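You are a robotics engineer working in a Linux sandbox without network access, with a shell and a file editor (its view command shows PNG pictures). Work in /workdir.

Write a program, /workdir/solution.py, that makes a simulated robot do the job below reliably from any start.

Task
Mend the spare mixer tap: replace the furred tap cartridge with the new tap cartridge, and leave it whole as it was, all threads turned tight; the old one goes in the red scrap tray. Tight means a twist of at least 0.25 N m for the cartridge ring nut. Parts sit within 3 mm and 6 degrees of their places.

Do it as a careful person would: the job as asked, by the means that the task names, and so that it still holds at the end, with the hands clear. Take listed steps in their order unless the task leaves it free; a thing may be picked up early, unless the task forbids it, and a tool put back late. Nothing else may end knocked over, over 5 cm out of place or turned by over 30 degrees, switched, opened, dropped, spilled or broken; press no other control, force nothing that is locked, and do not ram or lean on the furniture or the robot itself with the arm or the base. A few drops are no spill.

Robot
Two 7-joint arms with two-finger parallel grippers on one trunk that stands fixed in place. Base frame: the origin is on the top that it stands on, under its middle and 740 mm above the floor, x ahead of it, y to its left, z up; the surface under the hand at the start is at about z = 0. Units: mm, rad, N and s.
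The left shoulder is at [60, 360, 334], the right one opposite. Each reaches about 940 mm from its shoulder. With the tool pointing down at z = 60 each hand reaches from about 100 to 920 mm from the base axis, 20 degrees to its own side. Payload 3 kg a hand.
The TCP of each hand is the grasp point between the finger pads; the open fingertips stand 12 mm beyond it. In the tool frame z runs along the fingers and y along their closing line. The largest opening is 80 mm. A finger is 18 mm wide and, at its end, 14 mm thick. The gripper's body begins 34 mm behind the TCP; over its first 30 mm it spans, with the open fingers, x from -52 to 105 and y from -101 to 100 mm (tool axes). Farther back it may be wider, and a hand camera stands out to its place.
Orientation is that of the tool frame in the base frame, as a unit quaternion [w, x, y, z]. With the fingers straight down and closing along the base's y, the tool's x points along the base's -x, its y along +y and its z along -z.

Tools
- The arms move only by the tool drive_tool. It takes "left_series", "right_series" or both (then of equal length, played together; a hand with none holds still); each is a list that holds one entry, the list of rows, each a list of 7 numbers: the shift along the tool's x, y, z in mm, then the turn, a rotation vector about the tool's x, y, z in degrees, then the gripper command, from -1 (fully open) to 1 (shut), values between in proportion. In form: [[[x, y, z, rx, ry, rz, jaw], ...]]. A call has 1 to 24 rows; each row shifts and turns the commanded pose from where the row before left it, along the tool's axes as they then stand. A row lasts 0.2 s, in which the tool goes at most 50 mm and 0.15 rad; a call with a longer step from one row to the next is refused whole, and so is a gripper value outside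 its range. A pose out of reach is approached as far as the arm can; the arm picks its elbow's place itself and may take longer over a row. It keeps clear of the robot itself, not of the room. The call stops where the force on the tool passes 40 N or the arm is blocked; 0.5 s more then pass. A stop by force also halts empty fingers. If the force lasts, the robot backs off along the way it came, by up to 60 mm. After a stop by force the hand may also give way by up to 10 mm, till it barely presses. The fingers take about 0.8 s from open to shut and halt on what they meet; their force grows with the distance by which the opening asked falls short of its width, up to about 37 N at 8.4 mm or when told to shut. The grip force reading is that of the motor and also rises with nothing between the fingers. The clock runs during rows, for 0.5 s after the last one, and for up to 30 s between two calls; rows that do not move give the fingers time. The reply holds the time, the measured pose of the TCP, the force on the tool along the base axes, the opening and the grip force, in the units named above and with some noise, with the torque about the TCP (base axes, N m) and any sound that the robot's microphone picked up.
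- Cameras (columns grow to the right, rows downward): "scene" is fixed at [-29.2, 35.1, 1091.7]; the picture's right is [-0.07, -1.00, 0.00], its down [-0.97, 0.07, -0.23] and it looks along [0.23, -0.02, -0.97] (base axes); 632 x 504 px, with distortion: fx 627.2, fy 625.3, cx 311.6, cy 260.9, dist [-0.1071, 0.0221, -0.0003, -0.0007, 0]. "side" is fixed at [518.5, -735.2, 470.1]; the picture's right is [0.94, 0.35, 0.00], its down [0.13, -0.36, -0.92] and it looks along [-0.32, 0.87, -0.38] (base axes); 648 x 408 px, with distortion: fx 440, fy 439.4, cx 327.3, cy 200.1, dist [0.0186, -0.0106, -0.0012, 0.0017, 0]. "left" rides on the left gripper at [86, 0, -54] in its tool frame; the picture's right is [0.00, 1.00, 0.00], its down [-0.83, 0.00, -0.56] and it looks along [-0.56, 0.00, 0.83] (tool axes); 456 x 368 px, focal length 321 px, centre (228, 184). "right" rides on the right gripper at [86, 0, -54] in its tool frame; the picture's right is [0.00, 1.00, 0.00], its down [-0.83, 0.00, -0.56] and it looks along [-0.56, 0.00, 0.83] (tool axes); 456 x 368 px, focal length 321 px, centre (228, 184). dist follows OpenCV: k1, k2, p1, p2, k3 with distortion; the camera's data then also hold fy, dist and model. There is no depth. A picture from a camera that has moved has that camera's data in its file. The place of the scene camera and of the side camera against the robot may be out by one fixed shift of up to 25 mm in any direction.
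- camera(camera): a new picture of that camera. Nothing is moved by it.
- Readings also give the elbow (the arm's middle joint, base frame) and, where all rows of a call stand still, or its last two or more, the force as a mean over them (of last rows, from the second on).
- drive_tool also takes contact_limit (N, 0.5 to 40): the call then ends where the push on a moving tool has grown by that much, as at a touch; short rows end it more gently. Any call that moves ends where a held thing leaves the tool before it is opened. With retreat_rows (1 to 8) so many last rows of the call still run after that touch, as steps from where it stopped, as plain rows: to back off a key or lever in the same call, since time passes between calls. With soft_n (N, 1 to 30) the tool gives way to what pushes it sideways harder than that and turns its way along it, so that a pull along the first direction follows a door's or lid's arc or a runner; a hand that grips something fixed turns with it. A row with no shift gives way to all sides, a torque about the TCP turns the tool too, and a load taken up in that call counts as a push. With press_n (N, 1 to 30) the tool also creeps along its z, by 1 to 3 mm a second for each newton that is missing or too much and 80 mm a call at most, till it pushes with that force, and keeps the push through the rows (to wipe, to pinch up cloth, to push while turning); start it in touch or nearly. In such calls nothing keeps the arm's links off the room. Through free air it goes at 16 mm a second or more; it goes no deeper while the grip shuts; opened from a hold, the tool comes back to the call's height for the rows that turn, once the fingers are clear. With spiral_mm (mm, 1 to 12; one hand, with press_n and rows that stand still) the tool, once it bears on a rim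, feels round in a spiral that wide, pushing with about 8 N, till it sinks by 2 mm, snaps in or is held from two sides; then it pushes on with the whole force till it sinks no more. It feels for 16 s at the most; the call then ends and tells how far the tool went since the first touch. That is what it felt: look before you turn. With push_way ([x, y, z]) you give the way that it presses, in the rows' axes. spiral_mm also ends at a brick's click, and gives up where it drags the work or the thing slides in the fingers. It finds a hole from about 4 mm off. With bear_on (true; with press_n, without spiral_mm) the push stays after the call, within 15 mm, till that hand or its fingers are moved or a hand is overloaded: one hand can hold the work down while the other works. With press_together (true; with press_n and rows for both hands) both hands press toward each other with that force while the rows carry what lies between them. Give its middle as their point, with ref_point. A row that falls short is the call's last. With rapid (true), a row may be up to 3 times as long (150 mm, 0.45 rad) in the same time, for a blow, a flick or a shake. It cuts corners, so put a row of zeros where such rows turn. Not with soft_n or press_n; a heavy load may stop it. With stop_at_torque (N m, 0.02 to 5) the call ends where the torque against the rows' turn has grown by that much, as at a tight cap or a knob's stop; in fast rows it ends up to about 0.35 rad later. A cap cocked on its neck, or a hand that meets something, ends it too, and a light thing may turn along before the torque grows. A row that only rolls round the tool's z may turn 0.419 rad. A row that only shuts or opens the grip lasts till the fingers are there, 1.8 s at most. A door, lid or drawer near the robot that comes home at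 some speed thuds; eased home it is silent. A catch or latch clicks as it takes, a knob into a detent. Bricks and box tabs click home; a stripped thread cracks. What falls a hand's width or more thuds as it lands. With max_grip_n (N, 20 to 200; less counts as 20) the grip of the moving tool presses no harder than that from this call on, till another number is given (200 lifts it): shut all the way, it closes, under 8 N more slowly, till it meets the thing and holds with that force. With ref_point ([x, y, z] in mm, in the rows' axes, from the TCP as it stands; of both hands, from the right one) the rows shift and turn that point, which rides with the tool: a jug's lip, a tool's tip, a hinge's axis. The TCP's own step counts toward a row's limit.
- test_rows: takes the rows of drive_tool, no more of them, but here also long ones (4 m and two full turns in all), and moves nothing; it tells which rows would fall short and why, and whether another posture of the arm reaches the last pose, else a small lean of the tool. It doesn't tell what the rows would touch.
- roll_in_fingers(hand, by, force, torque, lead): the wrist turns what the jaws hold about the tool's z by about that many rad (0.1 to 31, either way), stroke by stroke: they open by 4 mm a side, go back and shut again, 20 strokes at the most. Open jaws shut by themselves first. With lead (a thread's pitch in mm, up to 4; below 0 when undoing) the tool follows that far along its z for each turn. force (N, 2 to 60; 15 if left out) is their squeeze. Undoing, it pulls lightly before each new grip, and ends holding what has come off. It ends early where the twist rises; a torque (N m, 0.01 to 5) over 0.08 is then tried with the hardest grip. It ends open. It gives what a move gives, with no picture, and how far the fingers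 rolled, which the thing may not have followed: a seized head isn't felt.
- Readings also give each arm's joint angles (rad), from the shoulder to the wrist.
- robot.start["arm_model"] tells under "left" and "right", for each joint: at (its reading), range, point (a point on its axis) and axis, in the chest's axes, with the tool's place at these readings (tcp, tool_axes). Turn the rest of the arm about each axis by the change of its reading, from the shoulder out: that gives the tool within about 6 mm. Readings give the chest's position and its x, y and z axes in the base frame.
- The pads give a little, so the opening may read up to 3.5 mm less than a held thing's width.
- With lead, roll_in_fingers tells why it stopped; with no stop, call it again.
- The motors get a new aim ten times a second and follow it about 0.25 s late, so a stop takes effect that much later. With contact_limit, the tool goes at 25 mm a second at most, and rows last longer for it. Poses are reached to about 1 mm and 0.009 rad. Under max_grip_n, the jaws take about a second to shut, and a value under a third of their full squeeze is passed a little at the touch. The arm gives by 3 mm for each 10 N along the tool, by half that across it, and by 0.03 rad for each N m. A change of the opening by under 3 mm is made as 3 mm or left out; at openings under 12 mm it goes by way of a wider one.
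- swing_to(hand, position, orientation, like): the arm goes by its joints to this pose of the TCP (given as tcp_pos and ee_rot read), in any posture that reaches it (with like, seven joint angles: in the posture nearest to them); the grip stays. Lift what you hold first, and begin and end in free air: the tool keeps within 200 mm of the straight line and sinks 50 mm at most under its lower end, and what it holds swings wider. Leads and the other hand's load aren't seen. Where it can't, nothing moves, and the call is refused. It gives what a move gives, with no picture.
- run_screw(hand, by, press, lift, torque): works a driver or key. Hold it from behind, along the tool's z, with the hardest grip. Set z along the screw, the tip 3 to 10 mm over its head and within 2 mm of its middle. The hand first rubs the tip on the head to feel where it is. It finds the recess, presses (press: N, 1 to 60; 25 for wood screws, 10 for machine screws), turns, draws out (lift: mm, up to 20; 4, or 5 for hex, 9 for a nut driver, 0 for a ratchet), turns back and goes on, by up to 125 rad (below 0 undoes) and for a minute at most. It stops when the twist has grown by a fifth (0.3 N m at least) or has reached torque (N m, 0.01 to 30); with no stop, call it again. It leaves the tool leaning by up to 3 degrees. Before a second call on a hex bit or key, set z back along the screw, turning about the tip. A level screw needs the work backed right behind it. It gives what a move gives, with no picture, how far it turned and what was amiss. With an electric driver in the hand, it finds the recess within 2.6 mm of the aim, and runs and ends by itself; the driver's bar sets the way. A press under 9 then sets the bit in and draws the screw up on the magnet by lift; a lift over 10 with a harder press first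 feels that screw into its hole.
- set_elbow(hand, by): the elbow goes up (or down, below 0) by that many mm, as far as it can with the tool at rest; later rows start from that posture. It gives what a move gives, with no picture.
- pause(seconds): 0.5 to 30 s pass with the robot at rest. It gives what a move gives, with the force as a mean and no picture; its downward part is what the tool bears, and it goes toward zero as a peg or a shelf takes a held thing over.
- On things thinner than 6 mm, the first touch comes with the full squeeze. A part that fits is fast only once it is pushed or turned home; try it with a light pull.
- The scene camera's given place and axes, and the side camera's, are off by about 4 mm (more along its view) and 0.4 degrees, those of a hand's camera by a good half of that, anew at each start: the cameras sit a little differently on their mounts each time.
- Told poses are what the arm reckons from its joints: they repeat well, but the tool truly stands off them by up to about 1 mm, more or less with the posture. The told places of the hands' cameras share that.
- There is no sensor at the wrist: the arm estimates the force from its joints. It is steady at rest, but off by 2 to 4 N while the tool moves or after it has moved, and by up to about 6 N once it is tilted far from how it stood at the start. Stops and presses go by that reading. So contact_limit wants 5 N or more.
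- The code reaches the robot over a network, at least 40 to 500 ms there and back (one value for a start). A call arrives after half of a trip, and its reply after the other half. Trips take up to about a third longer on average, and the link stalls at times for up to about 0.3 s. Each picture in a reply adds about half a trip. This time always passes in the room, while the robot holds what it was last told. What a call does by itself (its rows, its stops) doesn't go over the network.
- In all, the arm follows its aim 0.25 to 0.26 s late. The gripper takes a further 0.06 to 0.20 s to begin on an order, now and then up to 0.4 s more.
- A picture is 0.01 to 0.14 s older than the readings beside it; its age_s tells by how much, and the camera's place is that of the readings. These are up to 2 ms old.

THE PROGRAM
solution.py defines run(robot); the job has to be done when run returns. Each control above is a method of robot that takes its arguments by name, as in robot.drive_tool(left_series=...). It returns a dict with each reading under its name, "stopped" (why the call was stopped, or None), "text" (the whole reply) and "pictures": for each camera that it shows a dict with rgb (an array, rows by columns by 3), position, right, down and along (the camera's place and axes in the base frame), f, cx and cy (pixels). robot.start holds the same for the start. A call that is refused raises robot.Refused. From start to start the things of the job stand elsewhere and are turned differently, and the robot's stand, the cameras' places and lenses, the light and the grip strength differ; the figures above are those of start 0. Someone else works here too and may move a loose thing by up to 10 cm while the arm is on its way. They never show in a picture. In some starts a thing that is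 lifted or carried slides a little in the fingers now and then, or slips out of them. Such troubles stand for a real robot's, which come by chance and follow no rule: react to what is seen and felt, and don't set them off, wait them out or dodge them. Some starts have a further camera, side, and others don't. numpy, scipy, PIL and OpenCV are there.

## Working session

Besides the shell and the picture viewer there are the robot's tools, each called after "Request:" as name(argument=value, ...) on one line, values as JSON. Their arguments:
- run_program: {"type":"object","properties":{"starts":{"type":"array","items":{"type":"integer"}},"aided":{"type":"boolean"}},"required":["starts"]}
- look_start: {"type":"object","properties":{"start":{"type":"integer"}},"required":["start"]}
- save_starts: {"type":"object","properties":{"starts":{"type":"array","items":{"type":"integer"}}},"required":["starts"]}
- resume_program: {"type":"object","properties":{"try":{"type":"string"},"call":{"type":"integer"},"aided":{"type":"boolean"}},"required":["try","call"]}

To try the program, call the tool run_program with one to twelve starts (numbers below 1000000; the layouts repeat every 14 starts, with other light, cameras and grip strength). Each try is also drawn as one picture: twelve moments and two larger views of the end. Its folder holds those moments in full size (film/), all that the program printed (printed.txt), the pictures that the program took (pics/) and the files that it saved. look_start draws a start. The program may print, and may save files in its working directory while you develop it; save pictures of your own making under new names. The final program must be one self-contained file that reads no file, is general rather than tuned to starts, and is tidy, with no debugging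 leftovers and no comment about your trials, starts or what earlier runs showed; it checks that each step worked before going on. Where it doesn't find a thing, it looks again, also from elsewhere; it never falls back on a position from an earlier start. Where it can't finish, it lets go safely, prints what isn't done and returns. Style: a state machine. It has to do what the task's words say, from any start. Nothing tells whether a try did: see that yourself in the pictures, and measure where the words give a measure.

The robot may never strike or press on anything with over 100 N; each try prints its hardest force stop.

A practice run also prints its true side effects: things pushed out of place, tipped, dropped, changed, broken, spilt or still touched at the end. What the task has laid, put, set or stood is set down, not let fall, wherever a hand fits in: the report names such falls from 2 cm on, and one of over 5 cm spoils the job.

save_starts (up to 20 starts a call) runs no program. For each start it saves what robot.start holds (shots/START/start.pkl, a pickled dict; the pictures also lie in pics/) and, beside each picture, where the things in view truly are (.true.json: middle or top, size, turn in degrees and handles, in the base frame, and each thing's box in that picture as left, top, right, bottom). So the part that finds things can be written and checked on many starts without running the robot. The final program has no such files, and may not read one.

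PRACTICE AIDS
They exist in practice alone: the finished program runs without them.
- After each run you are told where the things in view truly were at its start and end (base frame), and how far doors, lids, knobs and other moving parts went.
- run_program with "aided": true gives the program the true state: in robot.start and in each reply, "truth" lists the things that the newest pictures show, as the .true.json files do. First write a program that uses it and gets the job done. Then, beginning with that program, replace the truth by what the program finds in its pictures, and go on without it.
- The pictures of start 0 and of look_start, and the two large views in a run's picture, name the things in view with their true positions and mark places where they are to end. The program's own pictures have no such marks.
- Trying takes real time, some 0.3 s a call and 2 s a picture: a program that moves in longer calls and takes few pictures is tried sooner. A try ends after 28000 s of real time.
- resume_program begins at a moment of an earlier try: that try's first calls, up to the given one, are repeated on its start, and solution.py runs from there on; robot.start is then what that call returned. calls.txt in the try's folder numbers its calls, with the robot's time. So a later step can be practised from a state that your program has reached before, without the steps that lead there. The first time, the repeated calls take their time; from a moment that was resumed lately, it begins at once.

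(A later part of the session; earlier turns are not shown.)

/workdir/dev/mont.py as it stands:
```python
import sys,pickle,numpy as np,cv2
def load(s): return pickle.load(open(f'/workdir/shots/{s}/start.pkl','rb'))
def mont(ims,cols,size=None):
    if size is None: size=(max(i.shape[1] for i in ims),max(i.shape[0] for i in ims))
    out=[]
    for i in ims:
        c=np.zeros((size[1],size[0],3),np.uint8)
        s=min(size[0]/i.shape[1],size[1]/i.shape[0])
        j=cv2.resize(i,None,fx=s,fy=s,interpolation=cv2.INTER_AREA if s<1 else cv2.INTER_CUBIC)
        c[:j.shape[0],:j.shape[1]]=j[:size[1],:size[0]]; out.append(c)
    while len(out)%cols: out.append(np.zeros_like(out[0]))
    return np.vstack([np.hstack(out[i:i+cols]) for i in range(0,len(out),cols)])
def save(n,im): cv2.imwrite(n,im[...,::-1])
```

View /tmp/m109.png

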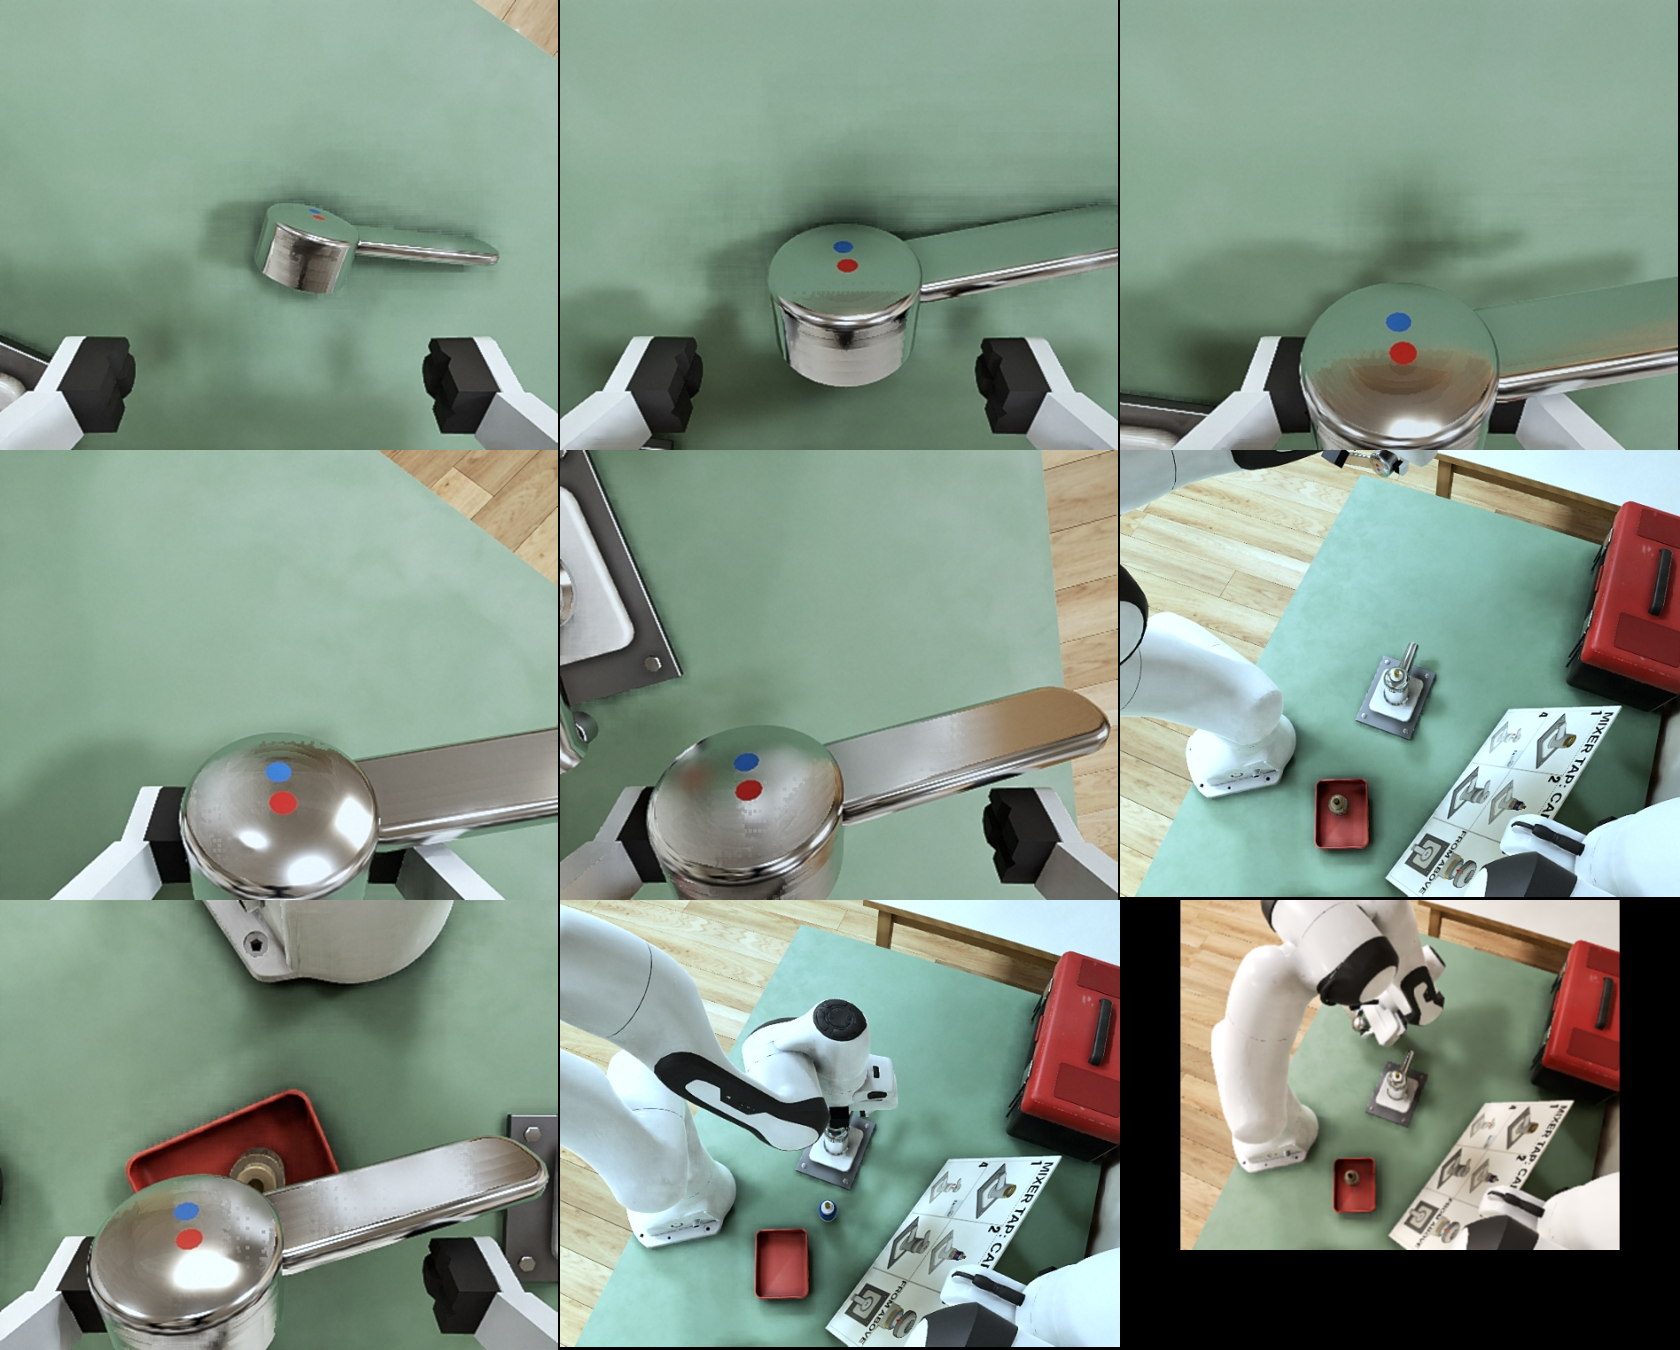

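```bash
cd /workdir/runs/095_start109/pics; python3 - <<'E'
import sys; sys.path.insert(0,'/workdir/dev')
from mont import *
ims=[cv2.imread(n)[...,::-1].copy() for n in ['482_left.png','486_left.png','491_left.png','501_left.png','505_left.png','510_left.png','514_left.png','519_left.png','524_left.png','534_right.png','549_left.png','553_left.png']]
save('/tmp/m109.png',mont(ims,4,(420,340)))
E
awk 'NR>=480 && NR<=580' ../dbg.txt | cut -c1-130
```

```text
  443 set_e l t797 [209.  170.6 105.2] -90.1 -15.0 F[ 2.3  1.  -1.7] Mz0.2 o80.0 g0 q3 -0.9  ['left hand out of reach, approached 
  445 drive l t798 [209.1 171.6 223.1] -90.2 -14.9 F[ 1.7  0.5 -2.1] Mz0.0 o80.0 g0 q3 -0.7  ['stops so far: 1, the hardest at 40 
  446 drive l t804 [323.7 512.9 222.3] 96.8 -1.6 F[ 1.5  0.4 -0.5] Mz0.03 o80.0 g0 q3 -0.8  ['stops so far: 1, the hardest at 40 N
  447 drive l t806 [299.  562.4 222.2] 119.9 -0.2 F[ 1.9 -0.9 -1.2] Mz-0.14 o80.0 g0 q3 -0.8  ['stops so far: 1, the hardest at 40
  448 drive l t807 [298.8 562.3 167.2] 119.7 -0.3 F[-0.7  2.  -0.2] Mz-0.13 o80.0 g0 q3 -1.0  ['stops so far: 1, the hardest at 40
  449 set_e l t809 [299.1 562.3 167.5] 119.9 -0.1 F[-0.2  0.4 -2. ] Mz-0.08 o80.0 g0 q3 -0.4  ['stops so far: 1, the hardest at 40
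  450 pic left ['look_at', 'search'] 
    450 guesses  [([199.0, 641.0, 21.0], 90), ([144.0, 586.0, 21.0], 90), ([163.0, 603.0, 21.0], 90)] share 0.04
  451 drive l t818 [299.1 562.4 167.6] 119.9 -0.1 F[-0.1  0.4 -2. ] Mz-0.07 o80.0 g0 q3 -0.4  ['stops so far: 1, the hardest at 40
  453 drive l t820 [268.6 591.  175.1] 135.1 0.0 F[ 1.1  1.4 -1. ] Mz0.03 o80.0 g0 q3 -0.4  ['stops so far: 1, the hardest at 40 N
  454 pic left ['look_at', 'confirm'] 
    454 confirm   share 0.16
    454 confirm   share 0.16
    454 confirm   share 0.16
  455 drive l t823 [268.5 591.  175.5] 135.0 0.2 F[ 1.6  1.9 -1.2] Mz0.04 o80.0 g0 q3 -0.4  ['stops so far: 1, the hardest at 40 N
  457 drive l t826 [265.9 455.6 186.4] 45.2 -30.2 F[1.9 0.6 0. ] Mz-0.07 o80.0 g0 q3 -0.7  ['stops so far: 1, the hardest at 40 N'
  458 set_e l t828 [266.1 456.  186.7] 44.9 -30.1 F[ 3.4 -0.6 -2.9] Mz-0.16 o80.0 g0 q3 -0.4  ['stops so far: 1, the hardest at 40
  459 pic left ['look_at', 'search'] 
    459 see_on_tap  none share 0.20
    459 guesses  [([106.0, 552.0, 21.0], 90)] share 0.20
    459 confirm   share 0.20
  460 drive l t833 [266.1 455.9 186.7] 44.9 -30.1 F[ 3.3 -0.5 -2.9] Mz-0.17 o80.0 g0 q3 -0.4  ['stops so far: 1, the hardest at 40
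  462 drive l t835 [372.  590.7 167.6] 29.8 -0.2 F[ 0.6 -0.5 -0.8] Mz-0.16 o80.0 g0 q3 -0.5  ['stops so far: 1, the hardest at 40 
  463 pic left ['look_at', 'search'] 
    463 guesses  [([616.0, 547.0, 21.0], 90)] share -0.02
  464 drive l t840 [371.8 590.7 167.6] 29.9 -0.0 F[ 1.   0.1 -1. ] Mz-0.19 o80.0 g0 q3 -0.5  ['stops so far: 1, the hardest at 40 
  466 drive l t843 [612.  537.1 104.2] 90.0 0.1 F[-0.2  0.  -1.2] Mz0.03 o80.0 g0 q3 -0.4  ['stops so far: 1, the hardest at 40 N'
  467 drive l t844 [611.4 538.5 104.9] 89.9 0.1 F[ 1.   0.3 -0.8] Mz0.02 o80.0 g0 q3 -0.4  ['stops so far: 1, the hardest at 40 N'
  468 pic left ['look_at', 'confirm'] 
    468 confirm   share 0.02
  469 drive l t847 [611.4 538.5 104.8] 89.9 0.1 F[ 1.   0.3 -0.8] Mz0.05 o80.0 g0 q3 -0.4  ['stops so far: 1, the hardest at 40 N'
  471 drive l t850 [408.5 432.6 183.6] 29.9 -14.7 F[ 2.   0.4 -1.8] Mz-0.01 o80.0 g0 q3 -0.3  ['stops so far: 1, the hardest at 40
  472 pic left ['look_at', 'search'] 
    472 see_on_tap  none share 0.03
    472 guesses  [] share 0.03
  474 drive l t857 [423.6 572.3 430.8] 29.8 -0.2 F[ 1.6  0.5 -0.9] Mz-0.06 o80.0 g0 q3 -0.4  ['stops so far: 1, the hardest at 40 
  475 drive l t858 [424.2 569.3 429.3] 30.3 -0.1 F[ 1.  -1.1  0.1] Mz-0.08 o80.0 g0 q3 -0.3  ['stops so far: 1, the hardest at 40 
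  476 swing l t860 [423.3 569.9 429.8] 29.9 -0.0 F[1.7 1.1 0.2] Mz0.01 o80.0 g0 q3 0.0  ['stops so far: 1, the hardest at 40 N']
  477 drive r t861 [381.9 -89.7 429.3] 40.0 -0.0 F[ 0.3  0.1 -0.7] Mz0.0 o80.0 g0 q3 0.0  ['stops so far: 1, the hardest at 40 N']
  479 drive r t866 [218.  311.9 200.2] 135.3 15.0 F[-0.9 -1.5  0.7] Mz-0.08 o80.0 g0 q3 0.7  ['stops so far: 1, the hardest at 40 
  480 set_e r t867 [217.9 312.  200.1] 135.1 15.2 F[-0.8 -1.1  0.8] Mz-0.08 o80.0 g0 q3 0.7  ['right hand out of reach, approached
  481 drive r t868 [217.8 312.3 201.4] 135.1 15.2 F[-0.6 -1.2  0. ] Mz-0.07 o80.0 g0 q3 0.7  ['stops so far: 1, the hardest at 40 
  482 pic right ['look_at', 'search'] 
    482 guesses  [([56.0, 289.0, 21.0], 90), ([105.0, 446.0, 21.0], 90), ([82.0, 526.0, 21.0], 90)] share 0.19
  483 drive r t878 [217.7 312.3 201.3] 135.1 15.2 F[-0.5 -1.1 -0. ] Mz-0.08 o80.0 g0 q3 0.7  ['stops so far: 1, the hardest at 40 
  484 set_e r t879 [217.7 312.3 201.3] 135.1 15.2 F[-0.6 -1.2 -0.1] Mz-0.08 o80.0 g0 q3 0.7  ['right hand out of reach, approached
  486 drive r t881 [159.5 213.  148.4] 149.9 14.7 F[1.1 0.4 0.2] Mz0.03 o80.0 g0 q3 0.9  ['stops so far: 1, the hardest at 40 N']
  487 set_e r t883 [159.6 213.6 148.5] 149.8 14.9 F[ 0.6 -1.1  0.4] Mz0.0 o80.0 g0 q3 0.6  ['stops so far: 1, the hardest at 40 N'
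  488 pic right ['look_at', 'confirm'] 
    488 confirm   share 0.14
    488 confirm   share 0.14
    488 confirm   share 0.14
  490 drive r t889 [329.1 -38.6 431.3] 49.7 0.3 F[2.9 0.5 0.1] Mz0.03 o80.0 g0 q3 0.1  ['stops so far: 1, the hardest at 40 N']
  491 drive r t890 [330.4 -37.3 429.7] 50.4 -0.5 F[2.8 0.5 0.4] Mz0.1 o80.0 g0 q3 0.1  ['stops so far: 1, the hardest at 40 N']
  492 swing r t891 [329.8 -38.2 429.8] 49.9 -0.2 F[ 1.5 -0.3  0.5] Mz0.23 o80.0 g0 q3 0.0  ['stops so far: 1, the hardest at 40 N'
  493 drive l t892 [423.3 569.9 429.9] 29.9 -0.0 F[ 2.1  0.  -1. ] Mz0.02 o80.0 g0 q3 0.0  ['stops so far: 1, the hardest at 40 N'
  495 drive l t896 [267.9 270.1 186.2] -0.2 -29.9 F[ 2.1  1.9 -1. ] Mz-0.07 o80.0 g0 q3 0.4  ['stops so far: 1, the hardest at 40 
  496 pic left ['look_at', 'search'] 
    496 see_on_tap  none share 0.23
    496 guesses  [([167.0, 177.0, 4.0], 0)] share 0.23
  497 drive l t905 [268.3 270.6 186.6] 0.0 -29.9 F[ 2.3  0.9 -1.6] Mz-0.13 o80.0 g0 q3 0.4  ['stops so far: 1, the hardest at 40 N
  499 drive l t907 [188.9 177.2 105. ] 0.0 -29.9 F[ 3.   2.3 -1.1] Mz-0.01 o80.0 g0 q3 0.6  ['stops so far: 1, the hardest at 40 N
  500 pic left ['look_at', 'confirm'] 
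    500 confirm  lever [167.3 177.9   4. ] h88 t0 share 0.34
500 t907 FETCH lever left
500 t907 SHIFT lever left
   PRINT Neither hand can get at what looks like the lever.
   PRINT Looking for the lever.
500 t907 SEARCH lever left
  501 drive l t914 [189.1 177.3 105.1] 0.0 -29.9 F[ 3.   2.  -1.3] Mz-0.03 o80.0 g0 q3 0.6  ['stops so far: 1, the hardest at 40 N
  503 drive l t918 [175.7 176.1 186.2] -14.9 -29.9 F[ 0.9  1.2 -1.3] Mz0.11 o80.0 g0 q3 0.6  ['stops so far: 1, the hardest at 40 
  504 set_e l t920 [176.1 175.9 186.2] -15.0 -30.0 F[ 2.4  1.5 -1.8] Mz0.17 o80.0 g0 q3 0.4  ['stops so far: 1, the hardest at 40 
  505 pic left ['look_at', 'search'] 
    505 guesses  [([166.0, 179.0, 4.0], 0), ([166.0, 179.0, 4.0], 0), ([164.0, 116.0, 25.0], 90)] share 0.49
  506 drive l t933 [176.  175.9 186.3] -15.0 -30.0 F[ 2.4  1.5 -1.8] Mz0.17 o80.0 g0 q3 0.4  ['stops so far: 1, the hardest at 40 
  508 drive l t937 [166.8 171.3 196. ] -90.2 -30.0 F[-0.3  1.1 -0.9] Mz0.05 o80.0 g0 q3 0.5  ['stops so far: 1, the hardest at 40 
  509 set_e l t938 [166.6 171.3 195.9] -90.0 -30.0 F[ 0.1 -0.3 -0.2] Mz-0.05 o80.0 g0 q3 0.3  ['stops so far: 1, the hardest at 40
  510 pic left ['look_at', 'confirm'] 
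    510 confirm  lever [166.6 179.    4. ] h88 t0 share 0.46
510 t938 FETCH lever left
510 t938 SHIFT lever left
   PRINT Neither hand can get at what looks like the lever.
   PRINT Looking for the lever.
510 t938 SEARCH lever left
  511 drive l t946 [166.6 171.3 195.9] -90.0 -30.0 F[ 0.1 -0.3 -0.1] Mz-0.05 o80.0 g0 q3 0.3  ['stops so far: 1, the hardest at 40
  513 drive l t949 [172.1 173.1 186.2] -44.7 -30.1 F[ 1.1  2.6 -0.7] Mz0.2 o80.0 g0 q3 0.2  ['stops so far: 1, the hardest at 40 N
  514 pic left ['look_at', 'search'] 
    514 guesses  [([166.0, 179.0, 4.0], 0), ([166.0, 179.0, 4.0], 0), ([157.0, 249.0, 21.0], 90)] share 0.47
  515 drive l t958 [172.  173.  186.3] -45.1 -30.0 F[ 1.2  2.5 -0.8] Mz0.19 o80.0 g0 q3 0.2  ['stops so far: 1, the hardest at 40 
  517 drive l t962 [187.8 173.2 104.5] -14.7 -30.0 F[ 0.4  1.1 -0.2] Mz-0.11 o80.0 g0 q3 0.2  ['stops so far: 1, the hardest at 40
  518 pic left ['look_at', 'confirm'] 
    518 confirm  lever [167.1 178.7   4. ] h88 t0 share 0.45
518 t962 FETCH lever left
518 t962 SHIFT lever left
   PRINT Neither hand can get at what looks like the lever.
   PRINT Looking for the lever.
518 t962 SEARCH lever left
  519 drive l t970 [187.5 173.3 104.8] -15.0 -29.9 F[ 0.3  1.2 -0.2] Mz-0.1 o80.0 g0 q3 0.2  ['stops so far: 1, the hardest at 40 
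  521 drive l t972 [173.1 173.3 186.3] -45.0 -30.0 F[ 0.3 -0.7 -1.2] Mz-0.12 o80.0 g0 q3 0.2  ['stops so far: 1, the hardest at 40
  522 pic left ['look_at', 'search'] 
    522 guesses  [] share 0.14
```

View /tmp/m109.png

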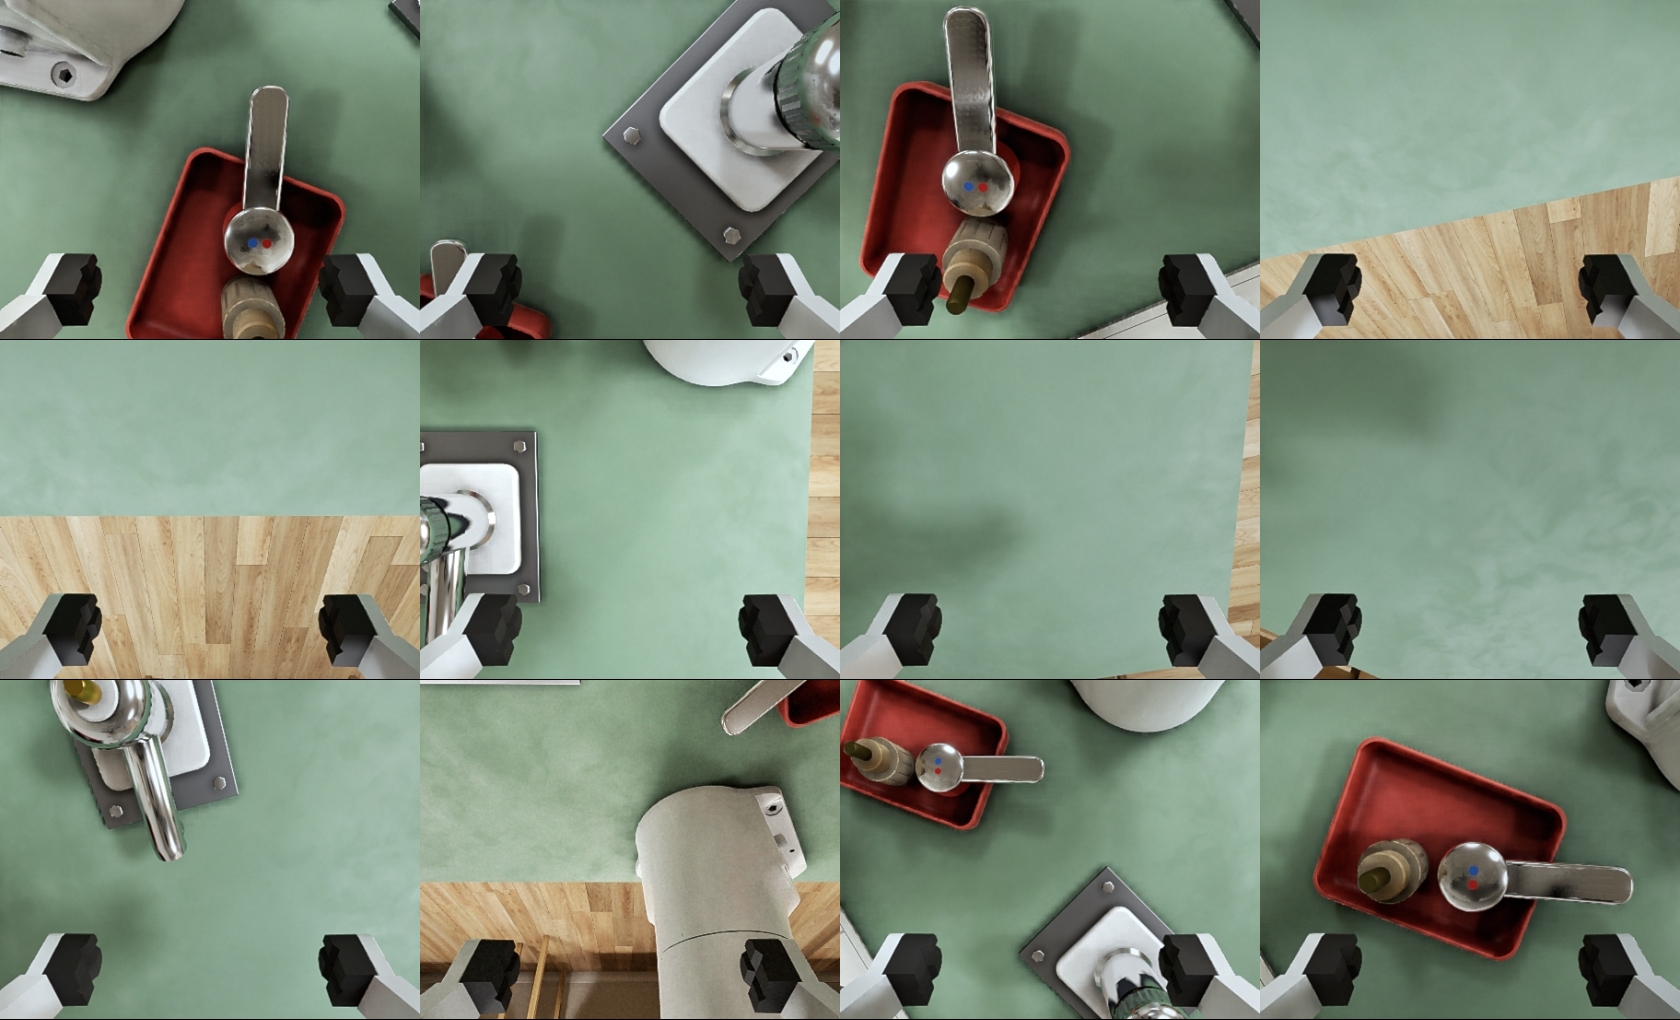

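```bash
cd /workdir/dev/src; cat c_parts.py | sed -n 1,140p
```

```text
# ------------------------------------------------------------------------------------ shapes

CHANCE = 0.15           # the share of its edges that a thing may seem to show where it is not
SEEN = 0.22             # the share from which on it counts as seen
GLIMPSED = 0.17         # the same for a thing that is seen from two sides
FLAT = (5, 5, 0, 0, 0, 5)       # leeways for a fit: on a level surface, and any way at all
FREE = (5, 5, 5, 9, 9, 9)
MOUNT_ERROR = np.array([2.0, 2.0, 2.0, 0.2, 0.2, 0.2])


class Lie:
    """How a thing lies: the middle of its foot, and its axes (front, side, own up) as columns."""

    def __init__(self, foot, axes=np.eye(3)):
        self.foot, self.axes = np.array(foot, float), axes

    @classmethod
    def standing(cls, place, z=0.0, heading=0.0):
        return cls(point(place, z), np.stack([level(heading), level(heading + 90), UP], axis=1))

    @property
    def heading(self):
        return bearing(self.axes[:, 1]) - 90

    @property
    def tilt(self):
        return np.degrees(np.arccos(np.clip(self.axes[2, 2], -1, 1)))

    def at(self, points):
        return self.foot + np.asarray(points, float) @ self.axes.T

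    @classmethod
    def of_tool(cls, pose):
        return cls(pose[:3], tool_axes(pose))

    def local(self, points):
        return (points - self.foot) @ self.axes

    def out_of(self, frame):
        """This lie, given within that frame, as it is outside of it."""
        return Lie(frame.at(self.foot), frame.axes @ self.axes)

    def within(self, frame):
        return Lie(frame.local(self.foot), frame.axes.T @ self.axes)

    def nudged(self, change):
        """Turned about the origin by the last three numbers, and shifted by the first three."""
        return self.out_of(Lie(change[:3], Rotation.from_rotvec(change[3:], degrees=True).as_matrix()))


class Solid:
    """A profile of (radius, height) corners, swept round an upright axis or round a rectangle."""

    SPACING = 3.0

    def __init__(self, profile, half=(0.0, 0.0), ahead=0.0, slope=0.0):
        self.half, self.ahead, self.slope, self.base = np.array(half, float), ahead, slope, 0.0
        profile = np.array(profile, float)
        self.mask = np.zeros((600, 200), np.uint8)
        cv2.fillPoly(self.mask, [np.rint(4 * profile).astype(np.int32)], 1)
        self.mask = cv2.erode(self.mask, disc(2))

        arc = max(int(profile[:, 0].max() / 2.2), 5)
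        track = []              # place, outward direction, turn and straight length of each piece of the sweep
        for quarter, corner in enumerate([(1, 1), (-1, 1), (-1, -1), (1, -1)]):
            corner, side = point(self.half * corner, 0), 2 * half[quarter % 2]
            track += [(corner, 90 * (quarter + (n + 0.5) / arc), 90 / arc, 0) for n in range(arc)]
            pieces = int(np.ceil(side / (1.5 * self.SPACING)))
            track += [(corner + side * (n + 0.5) / pieces * level(90 * quarter + 180), 90 * quarter + 90, 0,
                       side / pieces) for n in range(pieces)]
        runs = np.diff(profile, axis=0)
        normals = unit(runs[:, ::-1] * [1, -1])
        edges = []              # place, run, the normals on either side, and whether it is a crease
        for place, angle, turn, straight in track:
            def swept(flat, aside=0.0):
                return flat[0] * level(angle + aside) + flat[1] * UP

            for corner, before, after in zip(profile[1:], normals, normals[1:]):
                run = (straight + corner[0] * np.radians(turn)) * level(angle + 90)
                edges.append((place + swept(corner), run, swept(before), swept(after), before @ after < 0.75))
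            for corner, run, normal in zip(profile, runs, normals) if turn else ():
                pieces = int(np.ceil(np.linalg.norm(run) / self.SPACING)) * (normal[0] > 0.2)
                edges += [(place + swept(corner + run * (n + 0.5) / pieces), swept(run) / pieces,
                           swept(normal, -turn / 2), swept(normal, turn / 2), False) for n in range(pieces)]
        self.places, self.runs, self.before, self.after, self.crease = map(np.array, zip(*edges))
        for vectors in (self.places, self.runs):
            vectors[:, 2] += slope * vectors[:, 0]
        self.places[:, 0] += ahead

    def lifted(self, height):
        solid = copy(self)
        solid.places, solid.base = self.places + height * UP, height
        return solid

    def holds(self, points):
        x, y, z = points[..., 0] - self.ahead, points[..., 1], points[..., 2] - self.base
        radius = np.hypot(np.maximum(abs(x) - self.half[0], 0), np.maximum(abs(y) - self.half[1], 0))
        cells = np.rint(4 * np.array([z - self.slope * x, radius])).astype(int)
        return self.mask[np.clip(cells[0], 0, 599), np.clip(cells[1], 0, 199)] & (cells[0] > 1)


class Outline:
    """The edges that a thing made of these solids shows in a view, when it lies so."""

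    def __init__(self, solids, lie, view):
        eye, places, runs = lie.local(view.origin), [], []
        for solid in solids:
            before, after = (np.array([solid.before, solid.after]) * (eye - solid.places)).sum(axis=2) > 0
            shown = (before != after) | (solid.crease & before)
            places.append(solid.places[shown])
            runs.append(solid.runs[shown])
        places, runs = np.vstack(places), np.vstack(runs)
        rays = places + np.geomspace(1, 140, 32)[:, None, None] * unit(eye - places)
        pixels = view.project(lie.at(places))
        shown = ~np.any([solid.holds(rays) for solid in solids], axis=(0, 1))
        shown &= ((pixels > 2) & (pixels < np.array(view.rgb.shape[1::-1]) - 3)).all(axis=1)
        run = (view.project(lie.at(places + runs)) - pixels)[shown] @ [1, 1j] + 1e-9
        spots = pixels[shown] @ [1, 1j]
        gaps = (spots[:, None] - spots) * abs(run) / run
        crowd = ((abs(gaps.real) <= abs(run) / 2) & (abs(gaps.imag) < 2)).sum(axis=1)
        self.view, self.places = view, places[shown]
        self.lengths, self.across = abs(run) / crowd, -np.conj(run) / run

    def found(self, points, blurred=False):
        """How well the picture shows each piece of edge, if the pieces are at these points."""
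        return (self.view.sample(self.view.edges[blurred], points) * self.across).real

    def match(self, points, blurred=False):
        return self.found(points, blurred) @ self.lengths

    def gain(self, lie):
        """The pixels of edge that the picture shows, beyond what it would by chance."""
        return self.match(lie.at(self.places)) - CHANCE * self.lengths.sum()

    def share(self, lie):
        """The share of the edges that the picture shows, among those of the direction that does worst."""
        weights = self.lengths * (1 + (self.across * np.exp(0.25j * np.pi * np.arange(8))[:, None]).real) ** 2
        points = lie.at(self.places)
        return (weights @ self.found(points) / (weights @ self.view.sample(self.view.kept, points) + 20)).min()
```

```bash
cd /workdir/dev/src; sed -n 140,275p c_parts.py; cat ../replay.py; cat ../ed.py; cat ../build.sh; cat ../drop2.py
```

```text
class Fit(NamedTuple):
    """A lie, the pixels of edge that speak for it, and the share of its edges in the view that shows it worst."""
    lie: Lie
    gain: float
    share: float


def best_of(fits):
    return max(fits, key=lambda found: found.gain * max(found.share, 0.01))


def polish(values, outlines_at, cost):
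    """Minimise a cost on the blurred edges and then on the fine ones, with the outlines renewed in between."""
    for blurred in (True, False, False):
        outlines = outlines_at(values)
        values = optimize.minimize(cost, values, (outlines, blurred), method="L-BFGS-B",
                                   options={"eps": 0.02, "maxiter": 25}).x
    return values, outlines


def fit(solids, lie, views, leeway, frame=None):
    """Bring the lie into line with the pictures, within the leeway for its shift and turn along the frame's axes."""
    frame, leeway = frame or Lie(lie.at(solids[0].places.mean(axis=0))), np.array(leeway, float)
    start, free = lie.within(frame), leeway > 0

    def moved(values):
        change = np.zeros(6)
        change[free] = values
        return start.nudged(change).out_of(frame)

    def cost(values, outlines, blurred):
        lie = moved(values)
        return 3 * ((values / leeway[free]) ** 2).sum() - sum(o.match(lie.at(o.places), blurred) for o in outlines)

    values, outlines = polish(np.zeros(free.sum()), lambda x: [Outline(solids, moved(x), view) for view in views], cost)
    lie = moved(values)
    gain = sum(outline.gain(lie) for outline in outlines) - 3 * ((values / leeway[free]) ** 2).sum()
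    return Fit(lie, gain, min(outline.share(lie) for outline in outlines))


def search(solids, lies, view, span, leeway):
    """Try each of these lies at level shifts within the span; fit the likeliest, and return the best fit."""
    steps = np.linspace(-span, span, int(span / 1.25) + 1)
    shifts = np.array([(x, y, 0) for x, y in product(steps, steps)])
    likely = []
    for lie in lies:
        outline = Outline(solids, lie, view)
        gains = outline.match(lie.at(outline.places) + shifts[:, None], True) - CHANCE / 2 * outline.lengths.sum()
        likely.append((gains.max(), Lie(lie.foot + shifts[gains.argmax()], lie.axes)))
    likely.sort(key=lambda item: -item[0])
    return best_of(fit(solids, lie, [view], leeway) for _, lie in likely[:6])


def calibrate(solids, lie, views):
    """From views all round a standing thing, find both where it stands and the error of the camera's mount."""
    def placed(values):
        for view in views:
            view.correct(values[3:])
        return Lie.standing(lie.foot[:2] + values[:2], 0.0, lie.heading + values[2])

    def cost(values, outlines, blurred):
        lie = placed(values)
        return 10 * ((values[3:] / MOUNT_ERROR) ** 2).sum() - sum(o.match(lie.at(o.places), blurred) for o in outlines)

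    values, _ = polish(np.zeros(9), lambda x: [Outline(solids, placed(x), view) for view in views], cost)
    return placed(values), values[3:]


# ------------------------------------------------------------------------------------- parts

class Part:
    """A round part. Its heights count from its foot."""

    def __init__(self, name, solids, seat, grips, balls, tipping, falls):
        self.name, self.solids = name, solids
        self.seat = seat                            # the height of its foot when it is home in the tap
        self.grips = grips                          # heights at which the TCP may hold it, with its width there
        self.grip, self.width = grips[0]
        self.balls = np.array(balls, float)         # x, y, z, radius: they enclose it
        self.tipping = tipping                      # the tilt up to which it falls back on its foot
        self.falls = falls                          # how else it may rest: roll, dip, headings worth trying
        self.middle = self.balls[0, :3]
        self.skin = np.vstack([solid.places for solid in solids])

    def lowest(self, lie):
        return lie.at(self.skin)[:, 2].min()

    def rests(self, place, z):
        """The ways in which it may rest at a place, on a level surface at height z."""
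        for roll, dip, headings in [(0, 0, 48 if len(self.solids) > 1 else 1)] + self.falls:
            for heading in np.arange(headings) * 360 / headings:
                lie = Lie((0, 0, 0), Rotation.from_euler("xyz", [roll, dip, heading], degrees=True).as_matrix())
                yield Lie(point(place - lie.at(self.middle), z - self.lowest(lie)), lie.axes)


TAP = [Solid([(0, 18), (26.8, 18), (23.2, 22), (23.2, 78.2), (20.5, 78.2), (20.5, 94.5), (19, 94.5),
              (19, 61), (0, 61)]),
       Solid([(0, 0), (1, 0), (1, 6.5), (0, 6.5)], half=(77.9, 57.7)),
       Solid([(0, 6.5), (11.9, 6.5), (11.9, 13), (10.7, 16.1), (8.1, 17.9), (0, 18)], half=(37.4, 33))]
CARTRIDGE = [(17.4, 34.3), (16.6, 35.1), (12, 35.1), (12, 47.8), (10.8, 49), (4.7, 49), (4.7, 66), (3.6, 67.5), (0, 68)]
LEVER = Part("lever",
             [Solid([(0, 0), (20.7, 0), (20.4, 22.4), (17.2, 24.8), (12, 26.8), (0, 27.5)]),
              Solid([(0, 22.5), (9.2, 22.5), (10.7, 24), (10.7, 25.3), (9.2, 26.8), (0, 26.8)],
                    half=(28.4, 0), ahead=49.1, slope=0.12)],
             seat=113.5, grips=[(14.3, 42.0), (4.0, 42.0)], tipping=42,
             falls=[(180, -3, 48), (90, 7, 48), (-90, 7, 48)],
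             balls=[(0, 0, 14, 24), (38, 0, 24, 13), (58, 0, 26, 13), (78, 0, 28, 13)])
NUT = Part("ring nut",
           [Solid([(21.5, 13.5), (21.5, 0), (24.7, 0), (24.9, 11), (23.6, 16), (20.5, 20.5), (17, 24), (12.5, 24.5),
                   (12.5, 13.5), (21.5, 13.5), (21.5, 13)])],
           seat=84.0, grips=[(13.3, 50.0), (8.0, 50.0)], tipping=57, falls=[(180, 0, 1), (90, 0, 24)],
           balls=[(0, 0, 12, 27)])
OLD = Part("old cartridge", [Solid([(0, 0), (16.5, 0), (17.4, 1.1)] + CARTRIDGE)],
           seat=61.0, grips=[(50.3, 24.0), (52.8, 24.0), (20.0, 35.0)], tipping=28, falls=[(90, 0, 36)],
           balls=[(0, 0, 18, 23), (0, 0, 54, 20)])
NEW = Part("new cartridge", [Solid([(0, 0), (16.5, 0), (17.3, 1.1), (17.3, 8.7), (17.4, 8.7)] + CARTRIDGE)],
           seat=OLD.seat, grips=OLD.grips, tipping=OLD.tipping, falls=OLD.falls, balls=OLD.balls)
MOUTH, STEM_TOP = 95.0, 129.0
THREAD_PITCH, THREAD_TURN = 1.5, 1080.0


def assembly(parts):
    """The tap with these parts in their places."""
    return TAP + [solid.lifted(part.seat) for part in parts for solid in part.solids]


def search_tap(view, place):
    """The best fit of the tap as it is before the job, standing near this place."""
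    lies = [Lie.standing(place, 0, turn) for turn in range(0, 360, 6)]
    return search(assembly([LEVER, NUT, OLD]), lies, view, 36, FLAT)


"""replay a run's recorded replies through its own (or the present) program, up to call n; returns the Job"""
import pickle,glob,cv2,numpy as np,os,sys
class End(BaseException): pass
def replay(run,n,own=True,quiet=True):
    d=glob.glob(f'/workdir/runs/{run}*')[0]; G={'__name__':'sol'}
    exec(open(d+'/solution.py' if own else '/workdir/solution.py').read(),G); G['OFFLINE']=True
    G['_p']=(lambda *a:None) if quiet else print
    f=open(d+'/replay.pkl','rb')
    class R:
        start=pickle.load(f); k=0
        class Refused(Exception): pass
        def __getattr__(s,name):
            def call(**kw):
                if s.k>=n:
                    if s.free: return {}
                    raise End
                nm,k0,r=pickle.load(f); s.k+=1
                assert nm==name,(s.k,nm,name)
                for p in r['pictures'].values(): p['rgb']=cv2.imdecode(p['rgb'],1)
                return r
            return call
    r=R(); r.free=False; jobs=[]; init=G['Job'].__init__
    def ini(s,robot): jobs.append(s); init(s,robot)
    G['Job'].__init__=ini
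    try: G['run'](r)
    except End: pass
    r.free=True
    return jobs[0],G
a='/workdir/dev/src/a_head.py'; b='/workdir/dev/src/b_view.py'; c='/workdir/dev/src/d_survey.py'
d='/workdir/dev/src/c_parts.py'; e='/workdir/dev/src/e_motion.py'; j='/workdir/dev/src/f_job.py'
def sub(f,x,y,n=1):
    s=open(f).read(); assert s.count(x)==n,(f,x,s.count(x)); open(f,'w').write(s.replace(x,y))
def between(f,x,y,new):
    s=open(f).read(); assert s.count(x)==1,(x,s.count(x)); i=s.index(x); k=s.index(y,i+len(x)); open(f,'w').write(s[:i]+new+s[k:])
#!/bin/bash
# build.sh [extra dev files...]
cd /workdir; cat dev/src/[a-y]_*.py > solution.py; for f in "$@"; do cat $f >> solution.py; done; python3 -m py_compile solution.py && wc -l solution.py

# ---- dev only: let each part fall beside the tap, to practise recoveries
_mount=Job.mount; _scrap=Job.scrap; _left={}
def _fall(s):
    part,arm=s.part,s.arm
    if not _left.get(part) or abs(s.hold.upright_pitch)>20 or arm is not s.worker: return
    _left[part]-=1; side=bearing(arm.pose[:3]-s.tap.foot) if apart(arm.pose,s.tap.foot)>60 else bearing(s.tray.foot-s.tap.foot)
    P=np.array([s.hold.pose_for(s.tap.foot+level(side+_rng.uniform(-50,50))*_rng.uniform(35,95),_rng.uniform(100,140),y,_rng.uniform(-15,15)) for y in range(0,360,15)])
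    pose=arm.reach(P,arm.cost(P,0),0); _p('   DROPPED',part.name,pose)
    if pose is None: return
    arm.call('drive_tool',**arm.series(np.array([arm.pose]*6),[arm.grip+4]*3+[0]*3)); raise Trouble('dropped')
Job.mount=lambda s: _fall(s) or _mount(s)
Job.scrap=lambda s: _fall(s) or _scrap(s)
def run(robot):
    global _rng
    _rng=np.random.default_rng(int(robot.start['pictures']['scene']['rgb'].sum())); _left.update({LEVER:1,NUT:1,NEW:1,OLD:1})
    j=Job(Spy(robot)); j.TROUBLES=24; j.run()
```

```bash
cd /workdir/dev; cat src/a_head.py; cat exp_roll.py; diff src_v8/f_job.py src/f_job.py; diff src_v8/e_motion.py src/e_motion.py; sed -n 296,326p src/f_job.py; cat log.py | head -120
```

```text
"""Mend the spare mixer tap: change its cartridge and put the old one in the scrap tray.

The job is a state machine (class Job, at the end). Lengths are in mm and angles in degrees. A
hand's pose is the array [x, y, z, yaw, pitch]: yaw is the way its camera faces, and pitch swings
the fingertips from straight down toward that way, so the closing line always stays level.
"""
import re
from contextlib import suppress
from copy import copy
from enum import Enum, auto
from functools import cache, cached_property
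from itertools import count, product
from typing import NamedTuple

import cv2
import numpy as np
from scipy import ndimage, optimize
from scipy.spatial.transform import Rotation

UP = np.array([0.0, 0.0, 1.0])


class Trouble(Exception):
    """A step did not work out; the state machine may try it again."""


class OutOfReach(Trouble):
    """The arm has halted at its own limits, without touching anything."""


class Stuck(Exception):
    """The job cannot be finished."""


# ---------------------------------------------------------------------------------- geometry

def wrap(angle):
    return (angle + 180.0) % 360.0 - 180.0


def unit(vector):
    return vector / np.linalg.norm(vector, axis=-1, keepdims=True)


def level(angle):
    """The level unit vector that points at this angle from the base's x axis."""
    angle = np.radians(angle)
    return np.stack([np.cos(angle), np.sin(angle), 0.0 * angle], axis=-1)


def bearing(vector):
    return np.degrees(np.arctan2(vector[..., 1], vector[..., 0]))


def point(place, z):
    return np.array([place[0], place[1], z], float)


def pose_at(place, z, yaw, pitch=0.0):
    return np.array([place[0], place[1], z, yaw, pitch], float)


def poses_over(place, z, yaws):
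    return np.array([pose_at(place, z, yaw) for yaw in yaws])


def tool_axes(pose):
    """The tool's x, y and z axes, as columns, for one pose or an array of them."""
    ahead, pitch = level(pose[..., 3]), np.radians(pose[..., 4:5])
    x = -np.cos(pitch) * ahead - np.sin(pitch) * UP
    z = np.sin(pitch) * ahead - np.cos(pitch) * UP
    return np.stack([x, np.cross(z, x), z], axis=-1)


def pose_of(place, axes):
    """The pose of a tool with these axes, leaving out any slant of its closing line."""
    yaw = bearing(axes[:, 1]) - 90
    return np.r_[place, yaw, np.degrees(np.arctan2(axes[:, 2] @ level(yaw), -axes[2, 2]))]


def apart(a, b):
    """The level distance between places."""
    return np.linalg.norm(a[..., :2] - b[..., :2], axis=-1)


def raised(pose, height):
    return pose + [0, 0, height, 0, 0]


def backed_off(pose, distance):
    """The pose moved back along its own fingers."""
    return pose - distance * tool_axes(pose)[..., 2] @ np.eye(3, 5)


def pivot(start, end):
    """The place round which a level turn takes the one pose into the other."""
    chord, turn = (end - start)[:3], np.radians(end[3] - start[3])
    return (start + end)[:3] / 2 + np.cross(UP, chord) / 2 / np.tan(turn / 2)


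def distance_to_segment(points, a, b):
    along = np.clip((points - a) @ (b - a) / max((b - a) @ (b - a), 1e-9), 0, 1)
    return np.linalg.norm(points - a - along[..., None] * (b - a), axis=-1)




def run(robot):
    room=Room(); arm=Arm(robot,'left',room); arm.opening=66.
    home=arm.measured().copy()
    def show(tag):
        r=arm.reply
        print(tag,np.round(arm.measured(),1),'o',r['left_opening'],'q',np.round(r['left_joint angles'],2)[[2,3,6]],r.get('fingers rolled'),r.get('strokes'),(r['stopped'] or '')[4:46],flush=True)
    arm.jaws(0)
    for k in range(28):
        cap=(200,32)[k%2]
        arm.drive([arm.pose]*5,[0]*5,max_grip_n=cap); g=arm.read('gripper_force')
        arm.roll(by=6.0,force=60,torque=0.5,lead=1.5); show(f'{cap} g{g:.0f}')
        try:
            arm.jaws(70); arm.move(pose_at(home,97.5,-62.-3*(k%5))); arm.settle(0.5)
        except Trouble as t: print(t)
315,316c315,316
<         for _ in range(8):
<             tight = arm.roll(by=6.0, force=60, torque=TIGHT_TWIST, lead=THREAD_PITCH)
---
>         for _ in range(45):     # in short turns, since long ones wind the arm up against its joint limits
>             tight = arm.roll(by=0.5, force=60, torque=TIGHT_TWIST, lead=THREAD_PITCH)
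318a319
>             self.grip_nut(high, again=True)
        self.release()
        for _ in range(2):
            if part is LEVER and not arm.latched:
                self.press_lever()
        if not self.check_seat(part, home) or part is LEVER and not arm.latched:
            return self.lose(part, self.tap.foot)
        if part is not NUT:
            self.fitted.append(part)
        return State.DECIDE

    def tighten(self):
        low, high = self.strokes
        arm = self.grip_nut(high)
        while self.screwed < THREAD_TURN - 90:
            turn = min(high - low, THREAD_TURN - 70 - self.screwed)
            self.screwed += turn
            if self.stroke(high - turn, stop_at_torque=0.6):
                self.screwed = THREAD_TURN
            self.grip_nut(high, again=True)
        for _ in range(45):     # in short turns, since long ones wind the arm up against its joint limits
            tight = arm.roll(by=0.5, force=60, torque=TIGHT_TWIST, lead=THREAD_PITCH)
            if tight:
                break
            self.grip_nut(high, again=True)
        self.screwed = THREAD_TURN
        self.note(NUT, Lie.standing(self.tap.foot, NUT.seat))
        self.release()
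        arm.untwist()
        if not tight or not self.check_seat(NUT, NUT.seat):
            raise Trouble("the ring nut is not tight on its seat")
        self.fitted.append(NUT)


# ---- dev only
import pickle, time as _time
np.set_printoptions(precision=1, suppress=True, linewidth=220)
OFFLINE=False
class Spy:
    """Wraps the robot: prints each call, saves pictures with truth."""
    def __init__(s, robot, verbose=True):
        s.r=robot; s.start=robot.start; s.last=robot.start; s.Refused=robot.Refused; s.n=0; s.tag=''; s.log=[]; s.verbose=verbose
        s.truth={t['name']:t for t in robot.start.get('truth') or []}
        if not OFFLINE: pickle.dump(dict(robot.start),open('replay.pkl','wb'))
    def __getattr__(s,name):
        def call(**kw):
            try: r=getattr(s.r,name)(**kw)
            except s.Refused as e:
                _p('   REFUSED',name,e); raise
            s.n+=1
            q=dict(r); q['pictures']={c:dict(p,rgb=cv2.imencode('.png',p['rgb'])[1]) for c,p in (r.get('pictures') or {}).items()}
            if not OFFLINE:
                with open('replay.pkl','ab') as o: pickle.dump((name,kw,q),o)
            if name=='camera':
                c=kw['camera']; p=dict(r['pictures'][c]); p['rgb']=cv2.imencode('.png',p['rgb'][...,::-1])[1]
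                for t in r.get('truth') or []: s.truth[t['name']]=t
                import sys; f=sys._getframe(1); st=[]
                while f and len(st)<4: st.append(f.f_code.co_name); f=f.f_back
                rec=dict(n=s.n,cam=c,tag=s.tag,stack=st,pic=p,truth=r.get('truth'),rd={k:v for k,v in s.last.items() if k not in('pictures','truth','arm_model')})
                if not OFFLINE:
                    with open('log.pkl','ab') as o: pickle.dump(rec,o)
                if True: _p(f'  {s.n} pic {c} {st[1:3]}',' | '.join(f"{t['name'][:6]} {[int(v) for v in t['centre']]} {t['yaw']:.0f} {t['tilt']}" for t in r.get('truth') or [] if any(k in t['name'] for k in('cartridge','lever'))))
            elif name=='test_rows':
                bad=[v for k,v in r.items() if 'fall short' in k and v]
                if bad: _p(f'  {s.n} test short',str(bad)[:150])
            else:
                s.last=r; h=kw.get('hand') or ('left' if 'left_series' in kw else 'right')
                ex=[l for l in r['text'].split('\n') if not l.startswith(('chest','left_','right_','t:','right joints','left joints','stopped'))]
                R=Rotation.from_quat(np.roll(r[h+'_ee_rot'],-1)).as_matrix(); yaw=bearing(R[:,1])-90; pit=np.degrees(np.arctan2(R[:,2]@level(yaw),-R[2,2]))
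                _p(f"  {s.n} {name[:5]} {h[0]} t{r['t']:.0f} {np.array(r[h+'_tcp_pos'])} {wrap(yaw):.1f} {pit:.1f} F{np.array(r.get(h+'_mean force',r[h+'_wrist_force']))} Mz{r[h+'_ft_torque'][2]} o{r[h+'_opening']} g{r[h+'_gripper_force']:.0f} q3 {r[h+'_joint angles'][2]:.1f}",(r['stopped'] or '')[:60],str(ex)[:120] if ex else '')
            return r
        return call
```

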